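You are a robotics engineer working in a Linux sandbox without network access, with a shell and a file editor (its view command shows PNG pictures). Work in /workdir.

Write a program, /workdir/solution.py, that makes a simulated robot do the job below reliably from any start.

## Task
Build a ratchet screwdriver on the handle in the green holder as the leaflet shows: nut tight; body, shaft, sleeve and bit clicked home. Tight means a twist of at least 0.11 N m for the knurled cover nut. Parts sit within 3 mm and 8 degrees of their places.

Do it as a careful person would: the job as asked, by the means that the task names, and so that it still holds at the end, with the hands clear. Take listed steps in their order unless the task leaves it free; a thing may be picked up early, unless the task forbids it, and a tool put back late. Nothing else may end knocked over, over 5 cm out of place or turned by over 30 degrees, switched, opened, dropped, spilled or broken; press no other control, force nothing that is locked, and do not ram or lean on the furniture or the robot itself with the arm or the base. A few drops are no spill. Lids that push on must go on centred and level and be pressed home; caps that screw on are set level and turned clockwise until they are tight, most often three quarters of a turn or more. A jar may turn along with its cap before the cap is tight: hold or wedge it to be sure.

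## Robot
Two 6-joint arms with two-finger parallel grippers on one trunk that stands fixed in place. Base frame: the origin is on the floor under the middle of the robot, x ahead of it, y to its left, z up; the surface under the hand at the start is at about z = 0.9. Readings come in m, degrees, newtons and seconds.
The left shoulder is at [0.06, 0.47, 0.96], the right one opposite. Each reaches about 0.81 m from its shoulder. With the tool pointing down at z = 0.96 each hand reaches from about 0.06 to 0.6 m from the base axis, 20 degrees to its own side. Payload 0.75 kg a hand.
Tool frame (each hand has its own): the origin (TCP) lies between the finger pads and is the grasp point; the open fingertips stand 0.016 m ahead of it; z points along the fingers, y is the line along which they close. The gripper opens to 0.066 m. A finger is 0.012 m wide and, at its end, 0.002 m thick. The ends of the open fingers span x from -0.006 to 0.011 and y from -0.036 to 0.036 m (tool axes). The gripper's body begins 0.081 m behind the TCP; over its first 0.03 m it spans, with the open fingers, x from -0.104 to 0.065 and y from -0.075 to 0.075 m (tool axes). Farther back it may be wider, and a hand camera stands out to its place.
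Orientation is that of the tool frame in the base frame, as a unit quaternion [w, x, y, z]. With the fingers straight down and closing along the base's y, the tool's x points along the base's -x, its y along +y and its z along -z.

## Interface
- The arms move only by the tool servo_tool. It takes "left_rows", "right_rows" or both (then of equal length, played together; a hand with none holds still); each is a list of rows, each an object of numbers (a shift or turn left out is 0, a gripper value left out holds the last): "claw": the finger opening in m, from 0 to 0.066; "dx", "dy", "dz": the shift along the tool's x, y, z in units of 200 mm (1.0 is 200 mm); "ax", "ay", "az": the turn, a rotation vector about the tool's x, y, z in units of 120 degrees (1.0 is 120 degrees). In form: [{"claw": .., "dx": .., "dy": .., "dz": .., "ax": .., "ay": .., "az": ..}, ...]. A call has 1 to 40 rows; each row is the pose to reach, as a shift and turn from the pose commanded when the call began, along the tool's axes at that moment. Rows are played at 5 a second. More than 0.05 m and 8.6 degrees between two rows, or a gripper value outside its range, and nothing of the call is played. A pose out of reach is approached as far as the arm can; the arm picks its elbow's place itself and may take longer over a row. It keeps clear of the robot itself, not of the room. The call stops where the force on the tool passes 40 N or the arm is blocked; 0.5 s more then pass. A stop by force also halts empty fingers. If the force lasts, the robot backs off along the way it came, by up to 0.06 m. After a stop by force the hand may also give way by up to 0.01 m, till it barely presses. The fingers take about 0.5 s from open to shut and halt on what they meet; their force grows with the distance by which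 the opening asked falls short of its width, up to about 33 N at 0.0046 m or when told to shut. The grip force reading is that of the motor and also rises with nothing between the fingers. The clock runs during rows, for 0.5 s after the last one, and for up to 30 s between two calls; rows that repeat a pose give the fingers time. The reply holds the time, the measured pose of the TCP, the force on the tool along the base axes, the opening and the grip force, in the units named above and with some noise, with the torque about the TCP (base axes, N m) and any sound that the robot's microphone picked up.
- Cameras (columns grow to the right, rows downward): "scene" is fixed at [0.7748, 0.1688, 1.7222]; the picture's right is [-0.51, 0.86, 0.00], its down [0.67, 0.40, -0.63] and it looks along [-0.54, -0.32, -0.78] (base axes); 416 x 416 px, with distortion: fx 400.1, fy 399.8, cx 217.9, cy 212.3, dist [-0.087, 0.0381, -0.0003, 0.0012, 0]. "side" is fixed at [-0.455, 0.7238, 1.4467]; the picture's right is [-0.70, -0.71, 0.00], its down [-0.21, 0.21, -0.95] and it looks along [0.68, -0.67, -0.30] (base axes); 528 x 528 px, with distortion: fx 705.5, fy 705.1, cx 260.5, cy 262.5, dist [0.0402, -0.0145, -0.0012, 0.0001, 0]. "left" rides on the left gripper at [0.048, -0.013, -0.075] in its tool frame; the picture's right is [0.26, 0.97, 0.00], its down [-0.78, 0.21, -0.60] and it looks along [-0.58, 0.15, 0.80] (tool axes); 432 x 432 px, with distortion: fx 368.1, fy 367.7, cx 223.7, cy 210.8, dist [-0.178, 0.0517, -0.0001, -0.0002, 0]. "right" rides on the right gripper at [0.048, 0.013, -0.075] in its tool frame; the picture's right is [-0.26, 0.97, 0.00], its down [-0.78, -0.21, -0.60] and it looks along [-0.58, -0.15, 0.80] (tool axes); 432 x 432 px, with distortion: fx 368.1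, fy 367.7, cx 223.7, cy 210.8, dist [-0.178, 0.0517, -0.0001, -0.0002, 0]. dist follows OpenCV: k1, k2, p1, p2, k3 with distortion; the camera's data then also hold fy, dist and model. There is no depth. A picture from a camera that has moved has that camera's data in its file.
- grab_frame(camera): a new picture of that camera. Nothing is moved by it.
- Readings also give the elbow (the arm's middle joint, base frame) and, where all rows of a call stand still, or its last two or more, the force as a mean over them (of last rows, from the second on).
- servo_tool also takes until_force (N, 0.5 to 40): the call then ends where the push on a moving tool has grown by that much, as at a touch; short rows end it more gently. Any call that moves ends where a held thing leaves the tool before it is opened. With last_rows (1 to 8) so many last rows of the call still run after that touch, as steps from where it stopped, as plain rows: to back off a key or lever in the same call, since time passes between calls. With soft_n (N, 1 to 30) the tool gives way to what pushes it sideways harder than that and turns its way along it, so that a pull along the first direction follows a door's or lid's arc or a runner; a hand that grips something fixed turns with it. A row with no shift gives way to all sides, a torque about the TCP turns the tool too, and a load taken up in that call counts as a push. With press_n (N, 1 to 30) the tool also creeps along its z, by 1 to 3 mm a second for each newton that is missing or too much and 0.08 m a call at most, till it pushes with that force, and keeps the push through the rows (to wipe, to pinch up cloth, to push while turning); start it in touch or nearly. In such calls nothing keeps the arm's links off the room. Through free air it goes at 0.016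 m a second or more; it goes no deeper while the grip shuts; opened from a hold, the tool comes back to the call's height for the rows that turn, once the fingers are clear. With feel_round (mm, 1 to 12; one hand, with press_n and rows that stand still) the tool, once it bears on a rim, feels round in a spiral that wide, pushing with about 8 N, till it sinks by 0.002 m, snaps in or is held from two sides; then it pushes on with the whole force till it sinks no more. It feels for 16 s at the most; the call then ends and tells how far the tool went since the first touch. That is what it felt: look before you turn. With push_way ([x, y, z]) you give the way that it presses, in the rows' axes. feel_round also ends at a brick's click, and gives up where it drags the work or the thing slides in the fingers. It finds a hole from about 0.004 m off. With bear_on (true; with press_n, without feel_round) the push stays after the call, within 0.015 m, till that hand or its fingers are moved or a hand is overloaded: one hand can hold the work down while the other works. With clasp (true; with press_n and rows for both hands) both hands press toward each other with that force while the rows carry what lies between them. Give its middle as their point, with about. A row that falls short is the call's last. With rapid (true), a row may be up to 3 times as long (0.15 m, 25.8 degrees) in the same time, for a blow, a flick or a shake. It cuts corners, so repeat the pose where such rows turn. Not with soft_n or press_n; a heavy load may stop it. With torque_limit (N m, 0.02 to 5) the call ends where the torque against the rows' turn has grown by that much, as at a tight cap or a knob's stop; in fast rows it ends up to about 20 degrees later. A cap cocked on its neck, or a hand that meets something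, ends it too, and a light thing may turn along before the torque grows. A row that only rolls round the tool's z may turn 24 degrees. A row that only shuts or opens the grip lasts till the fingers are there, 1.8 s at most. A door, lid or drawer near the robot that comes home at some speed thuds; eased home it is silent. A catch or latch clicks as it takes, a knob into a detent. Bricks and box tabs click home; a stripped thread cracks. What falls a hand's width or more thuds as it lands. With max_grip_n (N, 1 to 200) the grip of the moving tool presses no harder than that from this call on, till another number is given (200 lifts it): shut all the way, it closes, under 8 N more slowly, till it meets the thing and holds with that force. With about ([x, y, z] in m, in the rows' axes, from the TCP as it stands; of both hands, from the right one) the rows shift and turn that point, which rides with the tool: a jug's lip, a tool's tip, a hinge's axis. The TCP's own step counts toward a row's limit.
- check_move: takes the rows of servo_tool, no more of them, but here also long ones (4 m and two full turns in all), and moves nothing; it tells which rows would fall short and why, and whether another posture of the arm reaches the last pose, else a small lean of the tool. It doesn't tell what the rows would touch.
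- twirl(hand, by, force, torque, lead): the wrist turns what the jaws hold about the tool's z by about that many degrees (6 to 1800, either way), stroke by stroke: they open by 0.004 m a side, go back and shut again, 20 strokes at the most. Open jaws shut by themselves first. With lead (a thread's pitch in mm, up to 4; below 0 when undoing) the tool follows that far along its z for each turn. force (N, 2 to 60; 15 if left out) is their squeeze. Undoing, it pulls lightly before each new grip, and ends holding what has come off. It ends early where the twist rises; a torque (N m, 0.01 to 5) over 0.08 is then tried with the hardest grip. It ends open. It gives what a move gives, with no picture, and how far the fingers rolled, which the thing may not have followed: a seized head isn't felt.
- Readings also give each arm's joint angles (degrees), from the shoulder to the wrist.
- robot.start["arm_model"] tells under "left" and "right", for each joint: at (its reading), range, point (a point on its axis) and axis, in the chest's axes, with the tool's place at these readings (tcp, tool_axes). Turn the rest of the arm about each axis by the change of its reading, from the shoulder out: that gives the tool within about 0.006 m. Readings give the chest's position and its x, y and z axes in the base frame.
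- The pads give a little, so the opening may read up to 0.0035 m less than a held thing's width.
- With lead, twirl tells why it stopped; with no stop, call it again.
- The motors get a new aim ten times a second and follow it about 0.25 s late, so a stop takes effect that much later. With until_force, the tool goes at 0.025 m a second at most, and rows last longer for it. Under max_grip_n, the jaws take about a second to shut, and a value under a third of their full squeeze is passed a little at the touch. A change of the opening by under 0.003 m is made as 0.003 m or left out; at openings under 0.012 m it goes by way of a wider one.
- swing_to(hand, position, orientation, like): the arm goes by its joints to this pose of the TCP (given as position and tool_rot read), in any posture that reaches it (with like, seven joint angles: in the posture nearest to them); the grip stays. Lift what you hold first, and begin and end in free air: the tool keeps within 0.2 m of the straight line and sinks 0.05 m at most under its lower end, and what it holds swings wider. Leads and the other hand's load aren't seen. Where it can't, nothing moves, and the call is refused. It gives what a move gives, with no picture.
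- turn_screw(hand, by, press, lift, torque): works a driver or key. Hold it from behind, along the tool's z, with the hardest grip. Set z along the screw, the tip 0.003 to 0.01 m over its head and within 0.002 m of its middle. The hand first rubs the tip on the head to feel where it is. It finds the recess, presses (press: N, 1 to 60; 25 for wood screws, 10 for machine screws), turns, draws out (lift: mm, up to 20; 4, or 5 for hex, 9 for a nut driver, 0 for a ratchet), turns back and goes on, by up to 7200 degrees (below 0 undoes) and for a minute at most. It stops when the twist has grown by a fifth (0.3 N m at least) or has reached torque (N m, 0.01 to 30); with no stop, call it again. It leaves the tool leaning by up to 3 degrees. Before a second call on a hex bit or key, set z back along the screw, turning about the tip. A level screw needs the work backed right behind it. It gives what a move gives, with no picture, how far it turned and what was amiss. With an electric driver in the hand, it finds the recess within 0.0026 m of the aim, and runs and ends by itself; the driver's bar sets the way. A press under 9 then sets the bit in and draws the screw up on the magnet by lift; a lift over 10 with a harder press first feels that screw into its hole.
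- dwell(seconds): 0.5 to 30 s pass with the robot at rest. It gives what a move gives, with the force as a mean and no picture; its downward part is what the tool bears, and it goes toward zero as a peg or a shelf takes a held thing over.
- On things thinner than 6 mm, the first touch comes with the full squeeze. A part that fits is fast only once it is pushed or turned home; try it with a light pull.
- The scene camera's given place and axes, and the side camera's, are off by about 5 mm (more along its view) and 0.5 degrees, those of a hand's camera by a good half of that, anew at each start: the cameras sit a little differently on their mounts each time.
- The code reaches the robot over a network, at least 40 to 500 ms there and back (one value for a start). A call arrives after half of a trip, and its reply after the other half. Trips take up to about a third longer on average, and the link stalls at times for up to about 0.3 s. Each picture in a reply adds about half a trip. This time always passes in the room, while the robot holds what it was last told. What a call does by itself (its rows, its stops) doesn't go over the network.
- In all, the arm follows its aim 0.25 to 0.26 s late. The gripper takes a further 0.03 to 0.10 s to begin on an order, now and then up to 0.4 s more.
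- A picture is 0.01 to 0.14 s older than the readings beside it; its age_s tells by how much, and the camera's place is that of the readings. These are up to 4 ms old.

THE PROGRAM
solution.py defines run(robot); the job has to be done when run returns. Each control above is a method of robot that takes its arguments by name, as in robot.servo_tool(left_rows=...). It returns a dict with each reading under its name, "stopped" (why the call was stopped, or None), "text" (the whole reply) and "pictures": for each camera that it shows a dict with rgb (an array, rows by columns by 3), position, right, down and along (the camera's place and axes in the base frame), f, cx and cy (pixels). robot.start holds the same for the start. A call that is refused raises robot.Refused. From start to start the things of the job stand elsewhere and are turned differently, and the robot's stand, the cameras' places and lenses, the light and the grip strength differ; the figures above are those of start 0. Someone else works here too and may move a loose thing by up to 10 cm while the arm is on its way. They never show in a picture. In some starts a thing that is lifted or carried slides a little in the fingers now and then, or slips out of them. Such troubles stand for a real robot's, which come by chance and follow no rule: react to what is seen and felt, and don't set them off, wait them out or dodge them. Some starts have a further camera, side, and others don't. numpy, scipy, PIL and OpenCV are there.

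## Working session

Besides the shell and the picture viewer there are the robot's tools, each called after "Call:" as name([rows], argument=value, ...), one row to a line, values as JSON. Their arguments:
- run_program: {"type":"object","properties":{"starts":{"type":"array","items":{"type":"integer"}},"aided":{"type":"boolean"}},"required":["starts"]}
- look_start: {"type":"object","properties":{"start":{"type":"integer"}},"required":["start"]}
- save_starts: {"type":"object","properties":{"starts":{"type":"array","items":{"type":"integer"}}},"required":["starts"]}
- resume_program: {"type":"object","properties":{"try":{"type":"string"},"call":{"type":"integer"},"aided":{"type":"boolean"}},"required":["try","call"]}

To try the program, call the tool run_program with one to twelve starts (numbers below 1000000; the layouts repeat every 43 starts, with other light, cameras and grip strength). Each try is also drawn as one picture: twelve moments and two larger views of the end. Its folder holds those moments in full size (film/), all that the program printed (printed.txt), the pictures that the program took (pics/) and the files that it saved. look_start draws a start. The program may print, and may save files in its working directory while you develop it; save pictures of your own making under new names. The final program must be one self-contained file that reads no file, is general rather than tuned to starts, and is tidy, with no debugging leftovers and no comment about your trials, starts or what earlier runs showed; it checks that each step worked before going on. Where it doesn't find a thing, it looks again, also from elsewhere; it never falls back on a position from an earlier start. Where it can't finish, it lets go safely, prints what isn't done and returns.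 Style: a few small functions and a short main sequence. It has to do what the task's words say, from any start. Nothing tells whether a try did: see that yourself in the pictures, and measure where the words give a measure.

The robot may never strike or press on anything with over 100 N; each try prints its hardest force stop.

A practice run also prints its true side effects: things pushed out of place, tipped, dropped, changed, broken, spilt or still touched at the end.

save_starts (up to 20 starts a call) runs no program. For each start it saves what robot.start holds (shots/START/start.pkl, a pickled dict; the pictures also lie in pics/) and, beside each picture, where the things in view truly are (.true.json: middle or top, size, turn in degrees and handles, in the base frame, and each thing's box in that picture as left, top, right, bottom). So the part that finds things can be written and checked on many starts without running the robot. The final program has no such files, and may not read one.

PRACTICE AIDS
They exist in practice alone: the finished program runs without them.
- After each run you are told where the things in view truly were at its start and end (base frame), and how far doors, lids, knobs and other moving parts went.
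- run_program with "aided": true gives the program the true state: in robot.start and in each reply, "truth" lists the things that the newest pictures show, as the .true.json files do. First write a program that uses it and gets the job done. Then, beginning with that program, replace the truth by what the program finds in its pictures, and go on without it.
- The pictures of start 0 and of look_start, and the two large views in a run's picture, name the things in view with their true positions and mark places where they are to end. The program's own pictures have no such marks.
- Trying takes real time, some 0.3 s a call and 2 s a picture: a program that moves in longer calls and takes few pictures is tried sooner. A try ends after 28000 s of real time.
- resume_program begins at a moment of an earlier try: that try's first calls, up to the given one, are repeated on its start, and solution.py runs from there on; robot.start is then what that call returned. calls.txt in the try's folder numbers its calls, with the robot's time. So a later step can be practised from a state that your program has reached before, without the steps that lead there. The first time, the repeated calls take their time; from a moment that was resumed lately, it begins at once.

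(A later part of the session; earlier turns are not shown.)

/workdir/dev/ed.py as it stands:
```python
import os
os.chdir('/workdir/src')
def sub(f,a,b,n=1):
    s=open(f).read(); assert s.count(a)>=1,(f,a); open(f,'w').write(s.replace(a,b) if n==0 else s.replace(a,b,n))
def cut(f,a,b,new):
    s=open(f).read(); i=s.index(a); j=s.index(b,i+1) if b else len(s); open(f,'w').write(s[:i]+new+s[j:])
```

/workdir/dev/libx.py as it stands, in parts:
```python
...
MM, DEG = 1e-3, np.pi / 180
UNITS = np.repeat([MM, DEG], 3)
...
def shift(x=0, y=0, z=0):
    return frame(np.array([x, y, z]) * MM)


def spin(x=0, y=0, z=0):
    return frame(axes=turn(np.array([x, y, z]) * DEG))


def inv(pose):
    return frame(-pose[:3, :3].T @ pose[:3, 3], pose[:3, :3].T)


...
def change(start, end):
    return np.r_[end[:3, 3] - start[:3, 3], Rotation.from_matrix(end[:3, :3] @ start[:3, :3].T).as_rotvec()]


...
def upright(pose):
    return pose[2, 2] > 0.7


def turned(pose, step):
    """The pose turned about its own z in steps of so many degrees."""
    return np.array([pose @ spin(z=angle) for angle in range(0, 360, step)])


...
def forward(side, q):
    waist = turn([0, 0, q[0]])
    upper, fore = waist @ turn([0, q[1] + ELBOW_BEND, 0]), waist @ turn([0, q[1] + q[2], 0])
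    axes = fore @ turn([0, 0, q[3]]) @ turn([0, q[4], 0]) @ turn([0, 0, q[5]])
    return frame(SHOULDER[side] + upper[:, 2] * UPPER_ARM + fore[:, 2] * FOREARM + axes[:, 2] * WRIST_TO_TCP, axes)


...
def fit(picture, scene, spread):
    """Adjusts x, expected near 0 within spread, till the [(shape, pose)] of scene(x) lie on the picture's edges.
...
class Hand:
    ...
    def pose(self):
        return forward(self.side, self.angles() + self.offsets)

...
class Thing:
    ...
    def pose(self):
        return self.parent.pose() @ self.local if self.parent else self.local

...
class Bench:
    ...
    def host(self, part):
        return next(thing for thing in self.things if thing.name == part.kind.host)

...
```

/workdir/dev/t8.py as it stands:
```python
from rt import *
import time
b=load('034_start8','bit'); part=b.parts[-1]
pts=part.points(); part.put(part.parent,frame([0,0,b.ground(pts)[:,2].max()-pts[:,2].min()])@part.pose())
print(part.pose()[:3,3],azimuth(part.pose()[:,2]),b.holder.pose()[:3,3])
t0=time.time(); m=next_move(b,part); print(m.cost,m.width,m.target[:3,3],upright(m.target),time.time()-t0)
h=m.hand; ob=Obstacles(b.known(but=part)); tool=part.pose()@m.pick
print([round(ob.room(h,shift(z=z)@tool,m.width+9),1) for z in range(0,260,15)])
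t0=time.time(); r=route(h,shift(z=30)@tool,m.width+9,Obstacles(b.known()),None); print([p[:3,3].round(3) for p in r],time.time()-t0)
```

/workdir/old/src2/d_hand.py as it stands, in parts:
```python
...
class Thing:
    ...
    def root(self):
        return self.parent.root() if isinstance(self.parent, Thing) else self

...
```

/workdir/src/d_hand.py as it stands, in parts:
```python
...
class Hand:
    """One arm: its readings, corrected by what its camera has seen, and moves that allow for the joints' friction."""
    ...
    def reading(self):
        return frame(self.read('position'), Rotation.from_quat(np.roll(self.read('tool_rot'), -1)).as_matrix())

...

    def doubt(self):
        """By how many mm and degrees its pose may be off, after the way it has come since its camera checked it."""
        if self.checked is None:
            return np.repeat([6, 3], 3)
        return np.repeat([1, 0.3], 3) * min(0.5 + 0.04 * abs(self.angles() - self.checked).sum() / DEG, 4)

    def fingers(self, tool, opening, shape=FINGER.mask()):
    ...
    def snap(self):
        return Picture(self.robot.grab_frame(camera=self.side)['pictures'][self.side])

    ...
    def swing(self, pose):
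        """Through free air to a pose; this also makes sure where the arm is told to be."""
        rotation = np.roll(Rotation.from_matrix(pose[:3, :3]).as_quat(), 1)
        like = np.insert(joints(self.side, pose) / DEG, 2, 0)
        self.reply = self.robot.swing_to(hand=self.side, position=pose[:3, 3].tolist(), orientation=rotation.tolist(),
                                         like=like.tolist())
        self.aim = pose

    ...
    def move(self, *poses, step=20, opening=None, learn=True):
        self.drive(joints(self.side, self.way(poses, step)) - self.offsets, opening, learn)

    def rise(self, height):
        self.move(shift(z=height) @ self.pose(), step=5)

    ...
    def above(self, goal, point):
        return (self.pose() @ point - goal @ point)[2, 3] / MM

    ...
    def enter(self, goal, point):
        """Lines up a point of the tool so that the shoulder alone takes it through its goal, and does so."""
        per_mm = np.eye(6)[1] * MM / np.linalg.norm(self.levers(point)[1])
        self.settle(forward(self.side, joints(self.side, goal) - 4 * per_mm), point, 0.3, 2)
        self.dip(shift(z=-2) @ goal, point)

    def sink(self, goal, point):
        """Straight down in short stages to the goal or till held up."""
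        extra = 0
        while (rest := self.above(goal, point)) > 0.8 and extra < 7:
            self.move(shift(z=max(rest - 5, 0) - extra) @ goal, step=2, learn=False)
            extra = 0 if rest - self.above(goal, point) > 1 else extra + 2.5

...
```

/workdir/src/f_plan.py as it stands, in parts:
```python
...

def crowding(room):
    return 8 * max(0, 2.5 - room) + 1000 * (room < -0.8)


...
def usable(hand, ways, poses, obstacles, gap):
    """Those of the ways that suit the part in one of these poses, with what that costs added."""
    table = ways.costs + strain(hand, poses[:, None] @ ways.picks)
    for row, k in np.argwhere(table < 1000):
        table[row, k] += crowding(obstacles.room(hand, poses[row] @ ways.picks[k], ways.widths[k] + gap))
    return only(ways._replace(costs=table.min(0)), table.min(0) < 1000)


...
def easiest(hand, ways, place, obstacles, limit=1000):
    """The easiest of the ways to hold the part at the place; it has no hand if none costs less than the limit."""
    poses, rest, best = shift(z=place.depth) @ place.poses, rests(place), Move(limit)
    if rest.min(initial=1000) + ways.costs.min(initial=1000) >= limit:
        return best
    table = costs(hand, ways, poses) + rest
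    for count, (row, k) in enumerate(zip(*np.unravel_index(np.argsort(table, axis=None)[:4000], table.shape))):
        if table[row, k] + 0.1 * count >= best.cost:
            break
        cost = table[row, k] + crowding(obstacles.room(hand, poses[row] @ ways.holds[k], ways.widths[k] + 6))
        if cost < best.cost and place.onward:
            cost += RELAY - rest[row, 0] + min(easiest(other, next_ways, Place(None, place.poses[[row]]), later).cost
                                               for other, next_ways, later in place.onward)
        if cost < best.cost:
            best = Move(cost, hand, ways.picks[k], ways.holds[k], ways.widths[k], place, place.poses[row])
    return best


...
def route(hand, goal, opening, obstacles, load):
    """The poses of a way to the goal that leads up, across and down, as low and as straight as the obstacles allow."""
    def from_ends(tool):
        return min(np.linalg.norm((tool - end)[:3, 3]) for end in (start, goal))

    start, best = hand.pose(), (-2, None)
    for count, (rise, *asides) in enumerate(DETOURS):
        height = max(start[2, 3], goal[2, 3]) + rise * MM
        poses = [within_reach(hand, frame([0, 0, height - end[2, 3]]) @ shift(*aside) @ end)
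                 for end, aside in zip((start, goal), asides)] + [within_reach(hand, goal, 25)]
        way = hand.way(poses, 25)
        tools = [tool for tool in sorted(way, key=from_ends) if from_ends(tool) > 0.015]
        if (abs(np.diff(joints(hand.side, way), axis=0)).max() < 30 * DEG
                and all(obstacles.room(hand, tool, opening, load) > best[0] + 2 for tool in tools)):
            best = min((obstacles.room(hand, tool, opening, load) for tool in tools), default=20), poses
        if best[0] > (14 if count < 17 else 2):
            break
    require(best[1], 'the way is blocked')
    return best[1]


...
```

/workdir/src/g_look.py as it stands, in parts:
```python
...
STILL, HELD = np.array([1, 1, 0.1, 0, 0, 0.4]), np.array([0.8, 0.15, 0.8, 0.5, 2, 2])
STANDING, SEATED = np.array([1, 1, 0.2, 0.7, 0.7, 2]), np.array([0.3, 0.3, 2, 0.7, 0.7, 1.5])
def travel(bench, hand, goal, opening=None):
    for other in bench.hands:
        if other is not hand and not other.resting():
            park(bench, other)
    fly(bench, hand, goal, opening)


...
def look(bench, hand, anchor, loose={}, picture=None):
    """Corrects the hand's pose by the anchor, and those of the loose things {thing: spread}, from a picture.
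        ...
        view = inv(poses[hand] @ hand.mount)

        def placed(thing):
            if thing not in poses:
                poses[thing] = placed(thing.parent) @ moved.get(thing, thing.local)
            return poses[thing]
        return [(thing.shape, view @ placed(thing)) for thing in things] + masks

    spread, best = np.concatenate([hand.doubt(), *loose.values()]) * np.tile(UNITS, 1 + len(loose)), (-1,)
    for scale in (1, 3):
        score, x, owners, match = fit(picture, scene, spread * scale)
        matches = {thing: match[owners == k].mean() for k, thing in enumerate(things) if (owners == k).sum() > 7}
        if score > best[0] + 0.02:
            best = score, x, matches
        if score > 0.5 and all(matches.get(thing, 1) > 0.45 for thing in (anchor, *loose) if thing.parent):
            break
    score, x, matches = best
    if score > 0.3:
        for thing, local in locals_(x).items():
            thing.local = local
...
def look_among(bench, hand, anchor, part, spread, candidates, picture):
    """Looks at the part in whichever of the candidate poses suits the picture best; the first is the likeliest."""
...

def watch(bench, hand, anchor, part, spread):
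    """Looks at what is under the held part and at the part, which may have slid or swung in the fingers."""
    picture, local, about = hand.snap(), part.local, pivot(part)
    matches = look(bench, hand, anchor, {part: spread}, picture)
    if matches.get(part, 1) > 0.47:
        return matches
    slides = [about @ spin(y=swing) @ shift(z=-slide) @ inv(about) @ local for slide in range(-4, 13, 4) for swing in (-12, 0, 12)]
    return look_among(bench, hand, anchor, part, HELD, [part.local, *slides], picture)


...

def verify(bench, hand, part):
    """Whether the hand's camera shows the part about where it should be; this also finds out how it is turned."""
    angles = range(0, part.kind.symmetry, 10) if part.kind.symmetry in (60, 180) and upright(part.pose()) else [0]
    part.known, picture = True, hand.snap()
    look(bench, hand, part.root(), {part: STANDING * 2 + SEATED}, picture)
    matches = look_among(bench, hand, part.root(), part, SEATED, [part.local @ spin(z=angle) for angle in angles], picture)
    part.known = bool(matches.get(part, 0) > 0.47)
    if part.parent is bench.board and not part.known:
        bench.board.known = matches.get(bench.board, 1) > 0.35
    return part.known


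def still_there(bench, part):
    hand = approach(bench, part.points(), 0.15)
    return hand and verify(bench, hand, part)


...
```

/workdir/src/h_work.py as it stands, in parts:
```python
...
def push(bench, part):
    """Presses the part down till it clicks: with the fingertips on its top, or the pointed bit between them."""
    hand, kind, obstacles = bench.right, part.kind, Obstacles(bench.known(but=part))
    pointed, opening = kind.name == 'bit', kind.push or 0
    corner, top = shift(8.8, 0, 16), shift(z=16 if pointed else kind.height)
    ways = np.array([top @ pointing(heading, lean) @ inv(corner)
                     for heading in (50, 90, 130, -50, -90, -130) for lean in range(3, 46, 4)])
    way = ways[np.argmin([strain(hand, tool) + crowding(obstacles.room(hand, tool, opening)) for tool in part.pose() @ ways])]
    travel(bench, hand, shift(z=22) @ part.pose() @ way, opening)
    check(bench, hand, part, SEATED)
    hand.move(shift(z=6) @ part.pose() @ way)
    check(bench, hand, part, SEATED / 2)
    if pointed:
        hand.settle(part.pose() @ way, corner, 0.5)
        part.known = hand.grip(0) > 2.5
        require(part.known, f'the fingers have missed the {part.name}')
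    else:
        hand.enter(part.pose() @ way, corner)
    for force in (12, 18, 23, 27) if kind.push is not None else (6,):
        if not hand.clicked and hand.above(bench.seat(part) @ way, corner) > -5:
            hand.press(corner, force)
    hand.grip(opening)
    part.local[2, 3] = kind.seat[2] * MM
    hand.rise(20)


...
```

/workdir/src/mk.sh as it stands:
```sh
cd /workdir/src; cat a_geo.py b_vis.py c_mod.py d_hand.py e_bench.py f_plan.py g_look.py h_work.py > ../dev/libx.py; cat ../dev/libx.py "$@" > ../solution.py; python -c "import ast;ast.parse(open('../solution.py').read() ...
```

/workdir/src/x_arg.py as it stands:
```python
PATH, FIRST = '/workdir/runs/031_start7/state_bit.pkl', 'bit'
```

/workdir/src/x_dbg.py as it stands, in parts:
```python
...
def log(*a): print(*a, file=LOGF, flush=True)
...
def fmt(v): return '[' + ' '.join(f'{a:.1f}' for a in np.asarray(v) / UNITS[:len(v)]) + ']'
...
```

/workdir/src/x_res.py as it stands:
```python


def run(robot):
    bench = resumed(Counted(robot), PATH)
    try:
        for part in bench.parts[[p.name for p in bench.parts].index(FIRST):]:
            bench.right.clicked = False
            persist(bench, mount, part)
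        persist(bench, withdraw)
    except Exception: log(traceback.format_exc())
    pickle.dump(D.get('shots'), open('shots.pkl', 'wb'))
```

```bash
cd /workdir/src; PYTHONPATH=../dev python - <<'E'
from ed import *
sub('f_plan.py','''def crowding(room):
    return 8 * max(0, 2.5 - room) + 1000 * (room < -0.8)
''','''def crowding(obstacles, hand, tool, opening):
    """What it costs that the hand comes close to something as it goes down to this pose."""
    room = obstacles.room(hand, tool, opening)
    if room > -0.8:
        room = min(room, obstacles.room(hand, shift(z=35) @ tool, opening))
    return 8 * max(0, 2.5 - room) + 1000 * (room < -0.8)
''')
sub('f_plan.py','crowding(obstacles.room(hand, poses[row] @ ways.picks[k], ways.widths[k] + gap))','crowding(obstacles, hand, poses[row] @ ways.picks[k], ways.widths[k] + gap)')
sub('f_plan.py','crowding(obstacles.room(hand, poses[row] @ ways.holds[k], ways.widths[k] + 6))','crowding(obstacles, hand, poses[row] @ ways.holds[k], ways.widths[k] + 6)')
sub('h_work.py','crowding(obstacles.room(hand, tool, opening))','crowding(obstacles, hand, tool, opening)')
sub('f_plan.py','start, best = hand.pose(), (-2, None)','start, best = hand.pose(), (-4, None)')
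E
sh mk.sh x_dbg.py; cd ../dev; python t8.py; cat sh2.py; cd ..; grep -n -A12 "MOUNT nut" runs/034_start1/log.txt | cut -c1-220 | head -50
```

```text
[ 0.39988939 -0.09564092  0.90316893] -28.646318173000317 [ 0.42496278 -0.17289279  0.90005666]
213.75517191120636 7.5 [ 0.38953833 -0.07092763  0.903175  ] False 7.506057500839233
[np.float64(1.5), np.float64(3.7), np.float64(4.5), np.float64(5.2), np.float64(5.2), np.float64(14.0), np.float64(14.7), np.float64(15.5), np.float64(15.3), np.float64(14.9), np.float64(14.8), np.float64(29.0), np.float64(31.0), np.float64(33.0), np.float64(35.1), np.float64(38.6), np.float64(42.7), np.float64(177.5)]
[array([ 0.426, -0.167,  1.168]), array([ 0.375, -0.14 ,  1.161]), array([ 0.411, -0.102,  0.948])] 1.085728645324707
from yw import *
D=pickle.load(open('sh1.pkl','rb')); zs=np.arange(-4,78,.1); rows=[]; cache={}
for kind in ('rack','held'):
  for run,n,pose,_,_,_,k in D:
    if k!=kind: continue
    if run not in cache: cache={run:{e[0]:e for e in pickle.load(open(f'/workdir/runs/{run}/shots.pkl','rb'))}}
    pic=Picture(cache[run][n][2]); eye=inv(pose)[:3,3]; a=np.arctan2(eye[1],eye[0])+np.linspace(-.5,.5,12)
    r=np.interp(zs,[8,8.1,12,13.5,58.4,60],[3.4,5.5,5.5,4,4,5.3])
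    P=np.stack([r*np.cos(a)[:,None],r*np.sin(a)[:,None],zs+0*a[:,None]],-1)*MM
    rows.append(pic.colours(pic.pixels(apply(pose,P)))-25); rows.append(np.zeros((2,len(zs),3)))
im=np.clip(np.vstack(rows),0,255); im=(255*(im/255)**.7).astype(np.uint8)[...,::-1]
im=cv2.resize(im,None,fx=2.3,fy=1.6); im=np.vstack([np.full((30,im.shape[1],3),255,np.uint8),im])
for z in range(-4,78,2):
    x=int((z+4)*23+1); cv2.line(im,(x,18),(x,34),(0,0,255),1); cv2.putText(im,str(z),(x-6,14),0,.4,(0,0,0))
cv2.imwrite('../v/a.png',im)
146:MOUNT nut call 327 clock 729.8 real 767
147- plan nut right cost 19 lean 25 25 w39 to body up [0.426, -0.224, 1.033] [43, 34, 65, 2, 56, -4] [34, -1, 95, -2, 60, 4] 0s
148-   look 84 r d4.0 [23.6 -20.8 -0.3 0.3 -0.5 -1.3] 0.17/0.57  nut:0.76 [-1.3 -2.2 -0.1 -0.4 -0.2 0.0] T [0.463, -0.035] y-78 t0 z0.925
149-   look 85 r d1.1 [-0.2 -0.6 0.3 -0.1 -0.0 -0.1] 0.60  nut:0.72 [0.4 0.1 0.0 0.1 -0.1 0.0] T [0.463, -0.035] y-78 t0 z0.925
150-   look 86 r d0.8 [0.3 -0.0 0.1 -0.0 -0.0 -0.0] 0.58  nut:0.68 [0.1 -0.2 0.0 0.1 -0.1 0.0] T [0.463, -0.035] y-78 t0 z0.925
151-  picked F[1.6, 1.5, -0.4] w38.2
152-   look 87 r d4.0 [0.6 0.1 -0.1 -0.2 -0.3 0.2] 0.58 body:0.64 nut:0.68 [0.0 -0.2 -0.0 0.1 -0.0 -0.7] T [0.421, -0.219] y-93 t1 z1.069
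153-   look 88 r d0.8 [-0.0 0.3 -0.6 0.1 0.2 -0.1] 0.58 body:0.62 nut:0.72 [0.0 -0.0 -0.0 0.0 0.0 -0.1] T [0.421, -0.221] y-94 t1 z1.049
154-     enter [1.2 0.9 -5.8 -0.5 1.6 0.0] F[2.8, 1.4, 0.7] w38.2 2
155-     sink [1.8 0.4 -0.9 -0.0 -0.3 0.0] F[1.8, 0.3, 2.8] w38.2 2
156-   look 89 r d0.8 [1.4 0.2 -1.8 0.4 -0.2 0.3] 0.63/0.65 body:0.87 nut:0.77 [0.2 0.0 -0.2 0.2 0.9 0.0] T [0.424, -0.22] y-94 t0 z1.037
157-  release [1.5 0.6 1.4 -0.1 -0.7 0.1] F[1.8, 0.3, 2.8] w38.2
158-   look 90 r d0.9 [-0.3 0.1 -0.1 0.0 0.1 0.0] 0.63  nut:0.68 [0.6 0.1 1.6 0.0 -0.6 -0.0] T [0.423, -0.22] y-94 t0 z1.037
```

```bash
cd /workdir; sed -n '/MOUNT bush/,/DONE bush/p' runs/034_start0/log.txt | cut -c1-175 | sed 's/ T \[/ [/' | head -42
```

```text
MOUNT bush call 131 clock 325.0 real 446
 plan bush left cost 63 lean 10 10 w14 to table up [0.29, -0.027, 0.9] [-41, 8, 103, -1, 60, 4] [-65, 35, 66, 0, 70, 0] 21s
   look 47 l d4.0 [-1.0 0.9 -2.5 0.2 -0.6 0.2] 0.73  bush:0.73 [-0.0 -0.1 -0.0 0.2 -0.2 0.0] [0.365, 0.202] y-90 t0 z0.925
   look 48 l d0.7 [-0.0 -0.1 0.0 -0.1 -0.1 -0.0] 0.69  bush:0.72 [-0.0 0.0 -0.0 0.1 -0.0 0.0] [0.365, 0.202] y-90 t0 z0.925
   look 49 l d0.7 [0.0 -0.2 0.1 0.1 0.1 0.1] 0.69  bush:0.72 [-0.1 -0.3 -0.0 0.1 0.0 0.0] [0.365, 0.202] y-90 t0 z0.925
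  picked F[1.7, -1.5, -0.2] w13.3
   look 50 l d4.0 [-1.1 -0.6 0.2 0.2 -0.2 0.4] 0.77 board:-1.00 bush:0.80 [-0.3 0.1 0.7 0.2 -0.2 0.1] [0.286, -0.02] y-109 t0 z0.916
   look 51 l d0.6 [0.0 0.0 0.2 -0.0 -0.1 0.0] 0.76 board:-1.00 bush:0.80 [-0.0 0.0 0.1 0.1 0.1 -0.0] [0.286, -0.021] y-110 t1 z0.907
  release [-0.1 0.9 0.3 1.5 -0.1 -0.2] F[-0.9, 2.2, 3.3] w13.3
 plan bush right cost 12 lean 10 10 w14 to body up [0.375, -0.177, 1.019] [63, 25, 82, -2, 63, 9] [43, 7, 85, 0, 78, -2] 0s
   look 52 r d3.6 [-0.9 0.1 0.5 -0.1 0.0 -0.0] 0.72  bush:0.65 [0.2 -0.1 -0.1 -0.3 0.4 0.0] [0.287, -0.02] y-110 t0 z0.9
   look 53 r d0.8 [0.2 0.2 -0.0 0.1 -0.0 0.0] 0.67  bush:0.61 [-0.1 -0.0 -0.0 -0.1 0.1 0.0] [0.287, -0.02] y-110 t0 z0.9
   look 54 r d0.6 [0.1 -0.0 -0.3 -0.0 0.0 -0.0] 0.66  bush:0.62 [-0.1 0.0 -0.0 -0.2 0.1 0.0] [0.287, -0.02] y-110 t0 z0.9
  picked F[2.0, 3.6, 0.3] w13.3
   look 55 r d3.4 [0.1 -0.1 0.5 -0.1 0.2 0.1] 0.65/0.65 body:0.58 bush:0.70 [-0.2 -0.1 -0.2 -0.0 0.3 -0.2] [0.374, -0.169] y-120 t1 z1.057
   look 56 r d0.8 [-0.1 0.5 0.0 0.1 -0.1 -0.0] 0.66/0.66 body:0.64 bush:0.63 [0.0 -0.0 -0.0 -0.0 -0.4 -0.0] [0.374, -0.17] y-121 t1 z1.046
     enter [-0.2 0.9 -1.2 -0.5 0.6 0.3] F[0.3, 0.3, 5.0] w13.3 10
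     sink [0.7 1.6 2.6 0.9 -1.0 0.1] F[2.0, 2.4, 10.5] w13.3 3
   look 57 r d0.7 [-0.0 -0.3 0.1 0.0 -0.0 -0.1] 0.68/0.69 body:0.67 bush:0.70 [-0.0 -0.0 0.1 -0.0 0.3 -0.1] [0.374, -0.169] y-121 t2 z1.038
   look 58 r d1.0 [0.2 -0.5 -0.1 -0.1 0.1 -0.1] 0.63/0.64 body:0.56 bush:0.69 [0.0 -0.0 -0.0 0.0 0.1 -0.0] [0.373, -0.169] y-121 t1 z1.058
   look 59 r d0.8 [-0.2 0.4 0.2 0.0 -0.0 0.0] 0.65/0.66 body:0.62 bush:0.63 [0.0 0.0 -0.0 0.0 -0.3 0.0] [0.373, -0.17] y-121 t1 z1.046
     enter [-0.2 1.2 -1.1 -0.2 0.7 -0.1] F[-2.3, -1.7, 0.6] w13.3 6
     sink [0.1 1.5 2.7 0.9 -0.7 0.1] F[0.1, 1.1, 7.9] w13.3 3
   look 60 r d0.7 [0.2 -0.2 -0.0 0.0 -0.1 -0.0] 0.69/0.69 body:0.68 bush:0.70 [-0.0 -0.0 0.1 -0.0 0.3 -0.0] [0.374, -0.169] y-121 t2 z1.038
   look 61 r d1.0 [0.2 -0.1 -0.0 -0.1 0.1 0.0] 0.64/0.64 body:0.58 bush:0.69 [0.0 -0.0 -0.1 0.0 0.1 -0.0] [0.374, -0.17] y-121 t0 z1.057
   look 62 r d1.2 [0.1 -0.1 -0.3 0.1 -0.1 -0.0] 0.64/0.64 body:0.61 bush:0.65 [-0.0 0.0 0.0 0.0 -0.1 0.1] [0.373, -0.171] y-115 t1 z1.046
     enter [0.2 1.8 -1.3 -0.4 0.5 0.2] F[-3.0, -1.1, 1.0] w13.3 4
     sink [0.3 1.9 2.2 1.0 -0.9 0.1] F[0.5, 0.3, 9.6] w13.3 3
   look 63 r d0.7 [-0.0 -0.1 0.3 0.1 -0.1 -0.0] 0.68/0.69 body:0.67 bush:0.72 [-0.0 -0.0 0.1 -0.1 0.0 -0.1] [0.373, -0.168] y-115 t2 z1.038
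   look 64 r d1.4 [0.1 -0.3 -0.3 -0.0 0.0 -0.1] 0.65 body:0.59 bush:0.69 [-0.0 -0.0 0.0 0.0 0.2 -0.1] [0.372, -0.17] y-121 t1 z1.055
   look 65 r d1.0 [-0.2 0.0 0.4 0.1 -0.1 -0.0] 0.67/0.67 body:0.64 bush:0.66 [0.1 0.0 -0.1 0.0 -0.2 0.0] [0.373, -0.17] y-127 t1 z1.045
     enter [0.2 0.9 -1.3 -0.4 0.6 -0.0] F[1.0, 1.1, 3.0] w13.3 4
     sink [0.6 1.8 2.4 1.0 -0.8 0.1] F[1.8, 1.7, 10.3] w13.3 3
   look 66 r d0.7 [-0.2 0.3 0.0 -0.0 -0.1 -0.1] 0.68/0.69 body:0.66 bush:0.67 [-0.1 -0.0 0.1 -0.1 -0.2 -0.0] [0.373, -0.17] y-127 t2 z1.038
   look 67 r d1.3 [-0.2 -0.4 0.1 -0.0 0.1 -0.0] 0.63/0.63 body:0.57 bush:0.69 [0.0 0.0 -0.0 0.0 0.3 0.0] [0.373, -0.171] y-121 t0 z1.056
   look 68 r d1.4 [0.2 -0.1 -0.2 0.1 -0.0 0.0] 0.67 body:0.63 bush:0.70 [0.0 0.0 -0.0 0.0 -0.1 0.1] [0.374, -0.17] y-110 t1 z1.044
     enter [0.4 -0.2 -1.3 0.2 1.1 -0.2] F[-0.2, 0.7, 3.4] w13.3 8
     sink [0.8 0.1 2.5 0.8 -0.8 -0.0] F[4.1, 2.7, 10.3] w13.3 3
   look 69 r d0.7 [0.0 0.2 -0.0 0.1 -0.1 -0.0] 0.70/0.71 body:0.70 bush:0.72 [-0.0 -0.0 0.0 -0.0 -0.0 -0.0] [0.374, -0.168] y-110 t2 z1.038
   look 70 r d1.6 [0.2 -0.2 -0.0 -0.1 0.1 -0.1] 0.64/0.65 body:0.59 bush:0.68 [0.0 -0.0 -0.0 -0.0 0.1 -0.1] [0.373, -0.17] y-121 t0 z1.057
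   look 71 r d1.4 [-0.2 0.1 -0.3 0.1 -0.1 -0.0] 0.67/0.68 body:0.63 bush:0.69 [0.1 0.0 -0.1 0.1 -0.3 0.1] [0.373, -0.171] y-134 t1 z1.046
     enter [0.1 0.2 -1.6 -0.8 0.7 -0.1] F[-1.1, 0.1, -0.7] w13.3 4
```

```bash
cd /workdir; for s in 1 5 9 10 2; do echo == $s; sed -n '/MOUNT bit/,$p' runs/034_start$s/log.txt | grep -E "enter|sink|release|press|snap|!!|plan|thud" | cut -c1-130 | head -14; done
```

```text
== 1
 plan bit right cost 278 lean -35 -34 w8 to table  [0.35, -0.372, 0.903] [55, 11, 112, -42, 40, -103] [14, 18, 101, 8, 94, 12] 19s
  release [0.6 0.1 0.6 -0.4 1.8 0.1] F[-1.9, -0.2, 7.2] w5.9
 plan bit right cost 131 lean 45 -46 w8 to table up [0.457, -0.072, 0.925] [38, -22, 154, -70, 29, 98] [61, 37, 69, -49, 73, -83] 
  release [0.7 0.5 -1.7 -1.3 -0.2 -0.1] F[-2.0, -3.0, 4.2] w5.9
 plan bit right cost 16 lean 20 20 w6 to sleeve up [0.422, -0.223, 1.12] [46, 29, 70, -2, 60, 5] [30, 6, 67, 11, 89, -30] 0s
     enter [1.3 -2.4 -2.9 -1.6 -0.3 -0.3] F[-2.1, -1.0, -2.4] w5.9 10
     sink [0.2 0.4 -0.2 0.3 -0.4 0.1] F[1.7, 0.5, 3.9] w5.9 2
  release [0.5 0.6 5.6 0.5 -0.3 0.1] F[1.7, 0.5, 3.9] w5.9
     < 767  heard: snap
     press 12 F[4.1, 2.4, 3.7] w4.4 2
!! the bit is not where it was call 770
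== 5
 plan bit left cost 371 lean 35 34 w17 to table  [0.384, 0.1, 0.928] [-55, 44, 57, 18, 49, -33] [-37, 26, 82, -36, 71, 95] 62s
  release [1.0 1.5 0.9 1.3 0.3 -0.6] F[-2.0, 1.5, 1.4] w5.3
 plan bit right cost 152 lean 45 -44 w8 to table up [0.337, 0.03, 0.925] [61, 34, 74, -4, 27, 6] [76, 36, 70, -46, 69, -89] 11s
  release [0.2 2.8 -0.6 0.2 0.6 -0.0] F[-0.3, 0.7, 3.7] w5.9
 plan bit right cost 34 lean 30 30 w6 to sleeve up [0.42, -0.122, 1.12] [61, 25, 80, -1, 45, 2] [40, 11, 64, 9, 76, -18] 0s
     enter [0.9 0.7 -1.5 -0.6 0.6 -0.4] F[-1.3, -1.9, -0.8] w5.6 22
     sink [-1.2 -0.6 0.8 0.2 -0.3 0.2] F[-2.7, -1.8, -2.1] w5.6 2
  release [-0.4 -0.6 7.3 0.4 -0.0 -0.0] F[-2.7, -1.8, -2.1] w5.6
     < 885  heard: snap
     press 12 F[0.6, -0.3, 0.0] w4.5 2
== 9
 plan bit right cost 259 lean 16 15 w8 to table  [0.344, -0.164, 0.903] [48, 21, 90, -14, 77, 50] [49, 8, 109, 0, 48, -71] 13s
  release [1.5 0.3 0.7 -0.7 -0.0 0.8] F[0.8, 0.1, 5.1] w5.2
 plan bit left cost 137 lean 45 -46 w8 to table up [0.379, 0.006, 0.925] [-67, 42, 65, 9, 29, -12] [-71, 33, 76, 49, 65, 87] 5s
!! the bit is not where it was call 1220
 plan bit right cost 165 lean -25 66 w8 to table up [0.378, 0.008, 0.925] [54, 37, 66, -20, 93, -51] [75, 36, 81, -74, 66, 110] 5s
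  release [-0.8 1.1 0.3 -0.1 0.7 -0.7] F[-0.6, -0.2, 1.6] w5.2
 plan bit right cost 15 lean 19 22 w6 to sleeve up [0.424, -0.225, 1.12] [56, 33, 64, 2, 64, -6] [29, 5, 70, 11, 87, -28] 0s
     enter [3.2 1.7 -2.6 -0.3 0.6 -0.0] F[3.0, 2.0, 6.2] w5.6 5
     sink [0.7 -0.1 0.6 0.4 -0.5 0.1] F[3.2, 2.7, 3.4] w5.6 6
  release [-0.4 -0.2 7.0 0.6 -1.0 0.1] F[3.2, 2.7, 3.4] w5.6
     press 12 F[-1.9, -0.8, -0.3] w4.2 2
     < 1319  heard: snap
     press 18 F[0.8, 0.4, 3.2] w4.4 2
!! the bit is not where it was call 1323
== 10
 plan bit left cost 307 lean 0 -1 w25 to table  [0.388, 0.111, 0.928] [-37, 40, 56, 0, 84, -36] [-47, 30, 70, 1, 81, 3] 7s
  release [-0.7 0.5 1.1 1.1 1.1 0.2] F[-2.3, 2.8, -0.1] w23.8
 plan bit left cost 153 lean -45 43 w8 to table up [0.359, -0.102, 0.9] [-29, 38, 68, -41, 93, -64] [-64, 35, 75, 10, 28, -14] 5s
  release [-2.5 4.1 -3.1 1.3 1.7 1.2] F[0.8, -3.3, 1.8] w5.6
 plan bit right cost 46 lean 35 35 w6 to sleeve up [0.424, -0.113, 1.12] [63, 14, 105, -39, 46, 76] [40, 9, 68, 12, 70, -21] 0s
     enter [1.3 1.3 -0.9 -0.2 0.4 0.6] F[-4.9, -3.0, -4.7] w5.6 7
     sink [0.8 0.7 1.5 0.7 -0.7 -0.1] F[1.4, 0.8, 5.3] w5.6 5
  release [-1.1 -1.6 7.0 0.1 -1.2 -0.1] F[1.4, 0.8, 5.3] w5.6
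     < 990  heard: snap
     press 12 F[-1.4, -0.9, -0.4] w4.4 2
== 2
 plan none
!! the hands find no way to take the bit to its place call 519
 plan none
!! the hands find no way to take the bit to its place call 525
 plan none
!! the hands find no way to take the bit to its place call 530
 plan bit right cost 216 lean -25 66 w13 to table up [0.436, -0.104, 0.925] [34, 36, 68, -20, 91, -52] [66, 33, 88, -72, 74, 117] 
  release [-0.8 0.2 -0.4 -0.9 0.5 -0.7] F[1.3, 2.5, 2.9] w5.8
 plan bit right cost 5 lean 9 10 w6 to sleeve up [0.421, -0.314, 1.12] [44, 29, 69, 0, 73, 2] [26, 3, 69, -5, 98, 25] 0s
     enter [2.0 -0.0 0.9 -0.3 0.4 0.0] F[-2.5, -0.5, 2.5] w4.4 7
     sink [1.2 -0.0 4.7 0.7 -1.9 -0.1] F[4.6, 2.2, 14.8] w4.4 7
!! stopped in row 4 (right hand): the force on the tool passed its limit at 40 N (the readings are from after the stop); the comma
  release [5.7 3.4 -2.3 -1.9 1.6 0.5] F[-6.4, -5.0, 23.4] w5.1
 plan bit right cost 165 lean -20 68 w8 to table up [0.38, -0.045, 0.925] [38, 34, 70, 0, 96, -1] [75, 39, 77, -69, 83, 116] 15s
```

```bash
cd /workdir; grep -l "feel_round" -r dev src bak runs/*/calls.txt 2>/dev/null | head; grep -l "press_n" -r dev src bak runs/*/calls.txt 2>/dev/null | head; ls; ls runs/034_start0 | grep -v jpg | head -40; sed -n 1,3p runs/034_start0/calls.txt | cut -c1-300
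```

```text
bak
dev
old
pics
runs
shots
solution.py
src
start0
v
calls.txt
film
film.png
log.txt
pics
printed.txt
shots.pkl
solution.py
state_bit.pkl
state_bit1.pkl
state_bit2.pkl
state_bit3.pkl
state_bit4.pkl
state_bit5.pkl
state_body.pkl
state_bush.pkl
state_bush1.pkl
state_collar.pkl
state_gear.pkl
state_magnet.pkl
state_nut.pkl
state_pawl1.pkl
state_pawl2.pkl
state_shaft.pkl
state_sleeve.pkl
1 3.7 s servo_tool
2 4.6 s swing_to
3 9.6 s servo_tool
```

```bash
cd /workdir; grep -l "feel_round" runs/*/solution.py old/* 2>/dev/null | head; grep -l "press_n" runs/*/solution.py old/* 2>/dev/null | head; grep -h "press_n" runs/*/solution.py | sort | uniq | head; for r in runs/034_*; do echo $r $(awk '/^MOUNT/{p=$2} /enter/{n[p]++} END{for(k in n) if(n[k]>1 && k!="pawl" || n[k]>2) printf "%s:%d ",k,n[k]}' $r/log.txt); done
```

```text
runs/034_start0 shaft:2 body:2 bush:12 sleeve:2
runs/034_start1 shaft:2 body:2 sleeve:2
runs/034_start10 shaft:3 body:2 magnet:3 sleeve:2
runs/034_start11 shaft:2 body:2 sleeve:2
runs/034_start12 shaft:3 body:2 magnet:3 sleeve:2
runs/034_start14 shaft:2 body:2 sleeve:2
runs/034_start2 shaft:2 body:2 bit:3 sleeve:2
runs/034_start3 shaft:17 body:2
runs/034_start5 shaft:6 body:2 sleeve:2
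runs/034_start6 shaft:2 body:2 sleeve:2
runs/034_start8 shaft:3 body:2 sleeve:2
runs/034_start9 shaft:28 body:2 sleeve:2
```

```bash
cd /workdir/src; PYTHONPATH=../dev python - <<'E'
from ed import *
# verify: only seated parts may be off in height
cut('g_look.py','def verify(','def still_there(','''def verify(bench, hand, part):
    """Whether the hand's camera shows the part about where it should be; this also finds out how it is turned."""
    part.known, picture, spread = True, hand.snap(), SEATED if part.parent is bench.host(part) else STANDING
    lean = 3 * (part.name == 'shaft' and upright(part.pose()))
    look(bench, hand, part.root(), {part: spread + [2, 2, 0, lean, lean, 3]}, picture)
    matches = look_among(bench, hand, part.root(), part, spread / 2, turnings(part), picture)
    part.known = bool(matches.get(part, 0) > 0.47)
    if part.parent is bench.board and not part.known:
        bench.board.known = matches.get(bench.board, 1) > 0.35
    return part.known


''')
sub('g_look.py','''def watch(''','''def turnings(part):
    """The part's pose, and the same turned about its axis where that tells."""
    angles = range(0, part.kind.symmetry, 10) if part.kind.symmetry in (60, 180) and upright(part.pose()) else [0]
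    return [part.local @ spin(z=angle) for angle in angles]


def watch(''')
sub('g_look.py','''    spread, best = np.concatenate([hand.doubt(), *loose.values()]) * np.tile(UNITS, 1 + len(loose)), (-1,)
    for scale in (1, 3):
        score, x, owners, match = fit(picture, scene, spread * scale)
        matches =''','''    best = 0, None, dict.fromkeys(things, 0)
    for scale in (1, 3):
        spread = np.concatenate([hand.doubt(scale), *(scale * spread for spread in loose.values())])
        score, x, owners, match = fit(picture, scene, spread * np.tile(UNITS, 1 + len(loose)))
        score *= np.linalg.norm(x[:3]) < 3 * hand.doubt(3)[0] * MM + 3 * MM
        matches =''')
sub('d_hand.py','''    def doubt(self):
        """By how many mm and degrees its pose may be off, after the way it has come since its camera checked it."""
        if self.checked is None:
            return np.repeat([6, 3], 3)
        return np.repeat([1, 0.3], 3) * min(0.5 + 0.04 * abs(self.angles() - self.checked).sum() / DEG, 4)
''','''    def doubt(self, scale=1):
        """By how many mm and degrees its pose may be off, after the way it has come since its camera checked it."""
        if self.checked is None:
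            return np.repeat([6, 3], 3) * scale
        way = abs(self.angles() - self.checked).sum() / DEG
        return np.minimum(np.repeat([1, 0.3], 3) * min(0.5 + 0.04 * way, 4) * scale, 4.5)
''')
E
cat > x_exp.py <<'E'


def feel(self, width, force):
    way = (self.aim[:3, :3].T @ [0, 0, -1]).tolist(); t = self.reply['clock']; p = self.pose(); q = self.angles()
    self.reply = self.robot.servo_tool(**{f'{self.side}_rows': [{}] * NROWS}, press_n=force, feel_round=width, push_way=way)
    self.clicked |= 'snap' in self.reply['text']
    log('     feel', fmt(change(p, self.pose())), round(self.reply['clock'] - t, 1), force_(self), self.reply['text'][-300:].replace('\n', ' / '))
    self.aim = forward(self.side, self.angles() - self.sag)
Hand.feel = feel; force_ = force; NROWS = 5

def insert(bench, hand, part, place, goal):
    def tool(height, aside=(0, 0), twist=0):
        return shift(*aside, height) @ goal.pose() @ spin(z=twist) @ inv(part.local)
    for aside, twist in TESTS:
        travel(bench, hand, tool(place.mouth + 18))
        watch(bench, hand, place.parent, part, HELD)
        hand.move(tool(place.mouth + 6, twist=twist))
        watch(bench, hand, place.parent, part, HELD / 2)
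        log(' TEST', aside, twist)
        hand.enter(tool(place.mouth, aside, twist), part.local)
        hand.sink(tool(place.depth, aside, twist), part.local)
        if hand.above(tool(place.depth), part.local) > 1.5:
            METHOD(hand, part)
        watch(bench, hand, place.parent, part, HELD / 2)
        log(' RESULT', fmt(change(tool(place.depth) @ part.local, part.pose())))
        hand.rise(place.mouth + 15 - hand.above(tool(0), part.local))
        hand.swing(hand.reading())
    raise SystemError
METHOD = lambda hand, part: hand.feel(3, 8)
TESTS = [((0, 0), 0), ((1.5, 0), 0), ((-1.5, 0), 0), ((0, 2), 0), ((0, -2), 0)]
E
sed -n '/MOUNT bush/p' ../runs/034_start0/log.txt; echo "PATH, FIRST = '/workdir/runs/034_start0/state_bush.pkl', 'bush'" > x_arg.py; sh mk.sh x_dbg.py x_res.py x_arg.py x_exp.py
```

```text
MOUNT bush call 131 clock 325.0 real 446
MOUNT bush call 382 clock 789.2 real 797
```

Call:
resume_program(try="034_start0", call=131, aided=true)

```text
start 0: the program ran to its end; ended at 589 s after 131 calls; force stops 0; side effects: rs bush is still touched; picture: runs/035_start0/film.png
truly, at the start (base frame, m): small bronze bush middle [0.365, 0.202, 0.931], turned -90.0 degrees; steel pawl middle [0.365, 0.157, 0.929], turned -90.0 degrees; steel pawl middle [0.365, 0.112, 0.929], turned -90.0 degrees; ratchet gear middle [0.425, 0.132, 0.932], turned -90.0 degrees; fluted selector collar middle [0.425, 0.034, 0.932], turned -90.0 degrees; rod magnet middle [0.365, 0.067, 0.928], turned -90.0 degrees; ratchet body middle [0.425, 0.192, 0.927], turned -90.0 degrees; knurled cover nut middle [0.425, -0.024, 0.934], turned -90.0 degrees; screwdriver shaft middle [0.425, 0.082, 0.95], turned -90.0 degrees; bit holder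 sleeve middle [0.365, 0.022, 0.94], turned -90.0 degrees; new cross-head bit middle [0.426, -0.101, 0.903], turned 69.0 degrees; deep nineteen millimetre socket middle [0.374, -0.581, 0.938], turned -99.0 degrees; beige parts board middle [0.395, 0.092, 0.912], turned -90.0 degrees; deep twenty-four millimetre socket middle [0.449, -0.581, 0.938], turned -79.0 degrees; short twelve millimetre socket middle [0.313, -0.639, 0.919], turned -96.0 degrees; short twenty-two millimetre socket middle [0.385, -0.638, 0.919], turned -98.0 degrees
truly, at the end (base frame, m): small bronze bush middle [0.374, -0.168, 1.047], turned -126.0 degrees; steel pawl middle [0.365, 0.157, 0.929], turned -90.0 degrees; steel pawl middle [0.365, 0.112, 0.929], turned -90.0 degrees; ratchet gear middle [0.425, 0.132, 0.932], turned -90.0 degrees; fluted selector collar middle [0.425, 0.034, 0.932], turned -90.0 degrees; rod magnet middle [0.365, 0.067, 0.928], turned -90.0 degrees; ratchet body middle [0.374, -0.17, 1.017], turned -90.0 degrees; knurled cover nut middle [0.425, -0.024, 0.934], turned -90.0 degrees; screwdriver shaft middle [0.425, 0.082, 0.95], turned -90.0 degrees; bit holder sleeve middle [0.365, 0.022, 0.94], turned -90.0 degrees; new cross-head bit middle [0.286, -0.14, 0.903], turned -149.0 degrees; bare screwdriver handle middle [0.373, -0.17, 0.962], turned -89.0 degrees; screwdriver leaflet middle [0.577, -0.218, 1.033], turned -89.0 degrees; beige parts board middle [0.395, 0.092, 0.912], turned -90.0 degrees; deep nineteen millimetre socket middle [0.374, -0.581, 0.938], turned -99.0 degrees; deep twenty-four millimetre socket middle [0.449, -0.581, 0.938], turned -79.0 degrees
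```

```bash
cd /workdir; grep -vE "^   look" runs/035_start0/log.txt | cut -c1-420 | tail -40
```

```text
     enter [0.6 -0.3 -0.3 -0.6 0.3 0.7] F[-0.2, -0.5, 1.3] w13.3 8
     sink [-0.4 0.8 -0.5 0.4 -0.4 0.2] F[1.2, 1.3, 5.2] w13.4 3
    among 58 57 59 26 57 59 36 59 35 30 58 27 35 27 27 26 [-1.0 0.2 -1.7 0.7 -13.4 1.6] yaw -32
 RESULT [0.6 1.3 1.9 9.8 -11.5 -1.2]
 TEST (-1.5, 0) 0
     enter [0.5 0.6 -2.2 -0.2 0.2 -0.4] F[2.3, 3.2, 2.3] w13.3 10
     sink [1.1 0.0 0.5 0.7 -0.8 -0.0] F[5.2, 6.4, 11.1] w13.3 3
 RESULT [-0.5 0.3 1.2 -0.1 -0.3 -0.4]
 TEST (0, 2) 0
     enter [-0.6 0.7 -0.4 0.0 0.1 0.1] F[0.7, 2.4, 3.5] w13.3 5
     sink [0.7 -0.6 0.7 0.4 -0.7 -0.2] F[-1.6, -0.6, 3.7] w13.3 9
 RESULT [-0.5 0.2 1.8 1.5 -1.7 0.4]
 TEST (0, -2) 0
     enter [1.9 0.3 -0.7 -0.9 0.0 -0.2] F[-1.2, -0.8, 1.9] w13.3 4
     sink [0.7 -0.3 2.6 0.6 -0.9 -0.1] F[4.9, 3.8, 12.6] w13.3 3
     < 259  the right tool went since the first touch: [-0.0006, 0.0003, 0.0002]
     feel [-0.7 0.2 0.2 0.2 -0.5 -0.0] 16.8 F[-5.4, -6.1, 1.1] w13.3  51.2, -1.6, 115.2, 0.4] / right_elbow: [0.201, -0.336, 1.196] / right joints allow a turn about the tool's z of: [170.0, -170.0] / the right tool went since the first touch: [-0.0006, 0.0003, 0.0002] / chest position: [-0.0001, 0.0001, 0.9599] / chest axes: [[1.0, 0.0, 0.0], [0.0, 1.0, 0.0], [0.0, 0.0, 1.0]]
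 RESULT [0.1 -0.9 2.8 1.2 -2.2 -0.4]
Traceback (most recent call last):
  File "solution.py", line 1658, in run
    persist(bench, mount, part)
    ~~~~~~~^^^^^^^^^^^^^^^^^^^^
  File "solution.py", line 1483, in persist
    return job(bench, *arguments)
  File "solution.py", line 1573, in <lambda>
    f = globals()[name]; globals()[name] = lambda *a, **k: g(f, *a, **k)
                                                           ~^^^^^^^^^^^^
  File "solution.py", line 1630, in _
    log('MOUNT', part.name, 'call', D['calls'], 'clock', D['rep']['clock'], 'real %.0f' % (time.time() - D['t0'])); f(bench, part)
                                                                                                                    ~^^^^^^^^^^^^^
  File "solution.py", line 1500, in mount
    carry(bench, part, move)
    ~~~~~^^^^^^^^^^^^^^^^^^^
  File "solution.py", line 1350, in carry
    insert(bench, hand, part, place, goal)
    ~~~~~~^^^^^^^^^^^^^^^^^^^^^^^^^^^^^^^^
  File "solution.py", line 1690, in insert
    raise SystemError
SystemError
```

```bash
cd /workdir; sed -n '/TEST/,$p' runs/035_start0/log.txt | cut -c1-200 | sed 's/ T \[/ [/' | head -36
```

```text
 TEST (0, 0) 0
     enter [0.6 0.1 -2.0 -0.0 -0.1 -0.1] F[3.0, 2.9, 2.1] w13.3 3
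     sink [0.1 -0.1 0.2 -0.0 -0.1 0.1] F[1.1, 1.9, 1.0] w13.3 1
   look 57 r d0.7 [0.1 0.3 0.3 -0.1 -0.0 -0.1] 0.68/0.68 body:0.68 bush:0.69 [-0.0 0.0 0.0 0.0 -0.2 0.0] [0.373, -0.17] y-121 t1 z1.036
 RESULT [0.3 0.2 0.5 -0.0 -0.3 -0.1]
   look 58 r d0.9 [-0.1 -0.2 0.1 -0.1 0.0 -0.0] 0.66/0.67 body:0.59 bush:0.72 [-0.0 0.0 -0.0 -0.1 0.3 0.0] [0.372, -0.17] y-121 t1 z1.056
   look 59 r d0.7 [0.2 0.3 -0.1 -0.0 -0.1 -0.1] 0.67/0.67 body:0.62 bush:0.69 [0.0 0.0 -0.0 -0.0 -0.2 0.1] [0.374, -0.169] y-121 t1 z1.045
 TEST (1.5, 0) 0
     enter [0.6 -0.3 -0.3 -0.6 0.3 0.7] F[-0.2, -0.5, 1.3] w13.3 8
     sink [-0.4 0.8 -0.5 0.4 -0.4 0.2] F[1.2, 1.3, 5.2] w13.4 3
   look 60 r d0.7 [-0.1 0.1 -0.2 0.1 -0.1 -0.0] 0.61/0.63 body:0.68 bush:0.34 [-0.4 -0.1 -0.6 -0.1 -0.2 -0.3] [0.374, -0.169] y-123 t16 z1.035
   look 61 r d0.5 [-0.0 0.0 -0.0 -0.0 -0.0 -0.0] 0.67/0.67 body:0.68 bush:0.59 [-0.0 0.0 -0.0 0.0 -0.2 0.1] [0.374, -0.169] y-123 t16 z1.035
    among 58 57 59 26 57 59 36 59 35 30 58 27 35 27 27 26 [-1.0 0.2 -1.7 0.7 -13.4 1.6] yaw -32
 RESULT [0.6 1.3 1.9 9.8 -11.5 -1.2]
   look 62 r d2.9 [-1.1 -1.3 -2.0 0.1 0.1 -0.1] 0.62 body:0.56 bush:0.62 [-0.2 -0.1 0.0 0.1 -0.7 -0.5] [0.373, -0.17] y-123 t1 z1.055
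   look 63 r d0.8 [0.3 0.2 -0.0 -0.1 -0.0 -0.0] 0.63/0.65 body:0.57 bush:0.64 [0.0 -0.0 0.0 0.1 0.1 -0.1] [0.373, -0.17] y-124 t1 z1.044
 TEST (-1.5, 0) 0
     enter [0.5 0.6 -2.2 -0.2 0.2 -0.4] F[2.3, 3.2, 2.3] w13.3 10
     sink [1.1 0.0 0.5 0.7 -0.8 -0.0] F[5.2, 6.4, 11.1] w13.3 3
   look 64 r d0.9 [0.5 0.3 0.9 -0.1 -0.0 0.1] 0.61/0.63 body:0.54 bush:0.62 [0.1 0.0 0.2 0.0 0.9 0.0] [0.373, -0.17] y-124 t2 z1.036
 RESULT [-0.5 0.3 1.2 -0.1 -0.3 -0.4]
   look 65 r d1.0 [-0.3 -0.3 -0.7 -0.1 -0.0 0.1] 0.65 body:0.59 bush:0.62 [-0.2 -0.1 -0.1 0.2 -1.0 -0.2] [0.372, -0.17] y-123 t1 z1.055
   look 66 r d0.7 [-0.2 0.4 -0.0 0.0 0.1 -0.0] 0.65 body:0.60 bush:0.63 [0.0 -0.0 0.0 0.0 0.1 0.0] [0.373, -0.169] y-124 t1 z1.046
 TEST (0, 2) 0
     enter [-0.6 0.7 -0.4 0.0 0.1 0.1] F[0.7, 2.4, 3.5] w13.3 5
     sink [0.7 -0.6 0.7 0.4 -0.7 -0.2] F[-1.6, -0.6, 3.7] w13.3 9
   look 67 r d0.8 [0.4 0.2 0.5 0.1 -0.1 -0.0] 0.59/0.60 body:0.54 bush:0.53 [0.6 -0.1 -0.5 -0.1 -0.5 -0.4] [0.374, -0.168] y-125 t12 z1.036
 RESULT [-0.5 0.2 1.8 1.5 -1.7 0.4]
   look 68 r d1.2 [-0.5 -0.0 -0.4 0.0 0.1 0.0] 0.61 body:0.61 bush:0.55 [-1.5 -0.0 -0.4 0.1 -8.2 -0.0] [0.374, -0.169] y-126 t10 z1.056
   look 69 r d1.3 [-0.3 -0.8 -1.0 0.1 -0.1 -0.1] 0.71 body:0.74 bush:0.66 [0.0 0.0 -0.0 -0.0 -0.4 0.0] [0.372, -0.171] y-126 t3 z1.045
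 TEST (0, -2) 0
     enter [1.9 0.3 -0.7 -0.9 0.0 -0.2] F[-1.2, -0.8, 1.9] w13.3 4
     sink [0.7 -0.3 2.6 0.6 -0.9 -0.1] F[4.9, 3.8, 12.6] w13.3 3
     < 259  the right tool went since the first touch: [-0.0006, 0.0003, 0.0002]
     feel [-0.7 0.2 0.2 0.2 -0.5 -0.0] 16.8 F[-5.4, -6.1, 1.1] w13.3  51.2, -1.6, 115.2, 0.4] / right_elbow: [0.201, -0.336, 1.196] / right joints allow a turn about the tool's z of: [170.0, -170.0] /
   look 70 r d0.8 [0.2 0.5 0.1 0.0 0.1 0.0] 0.71 body:0.72 bush:0.63 [-0.2 0.0 0.0 0.0 -0.9 0.0] [0.373, -0.171] y-126 t4 z1.038
```

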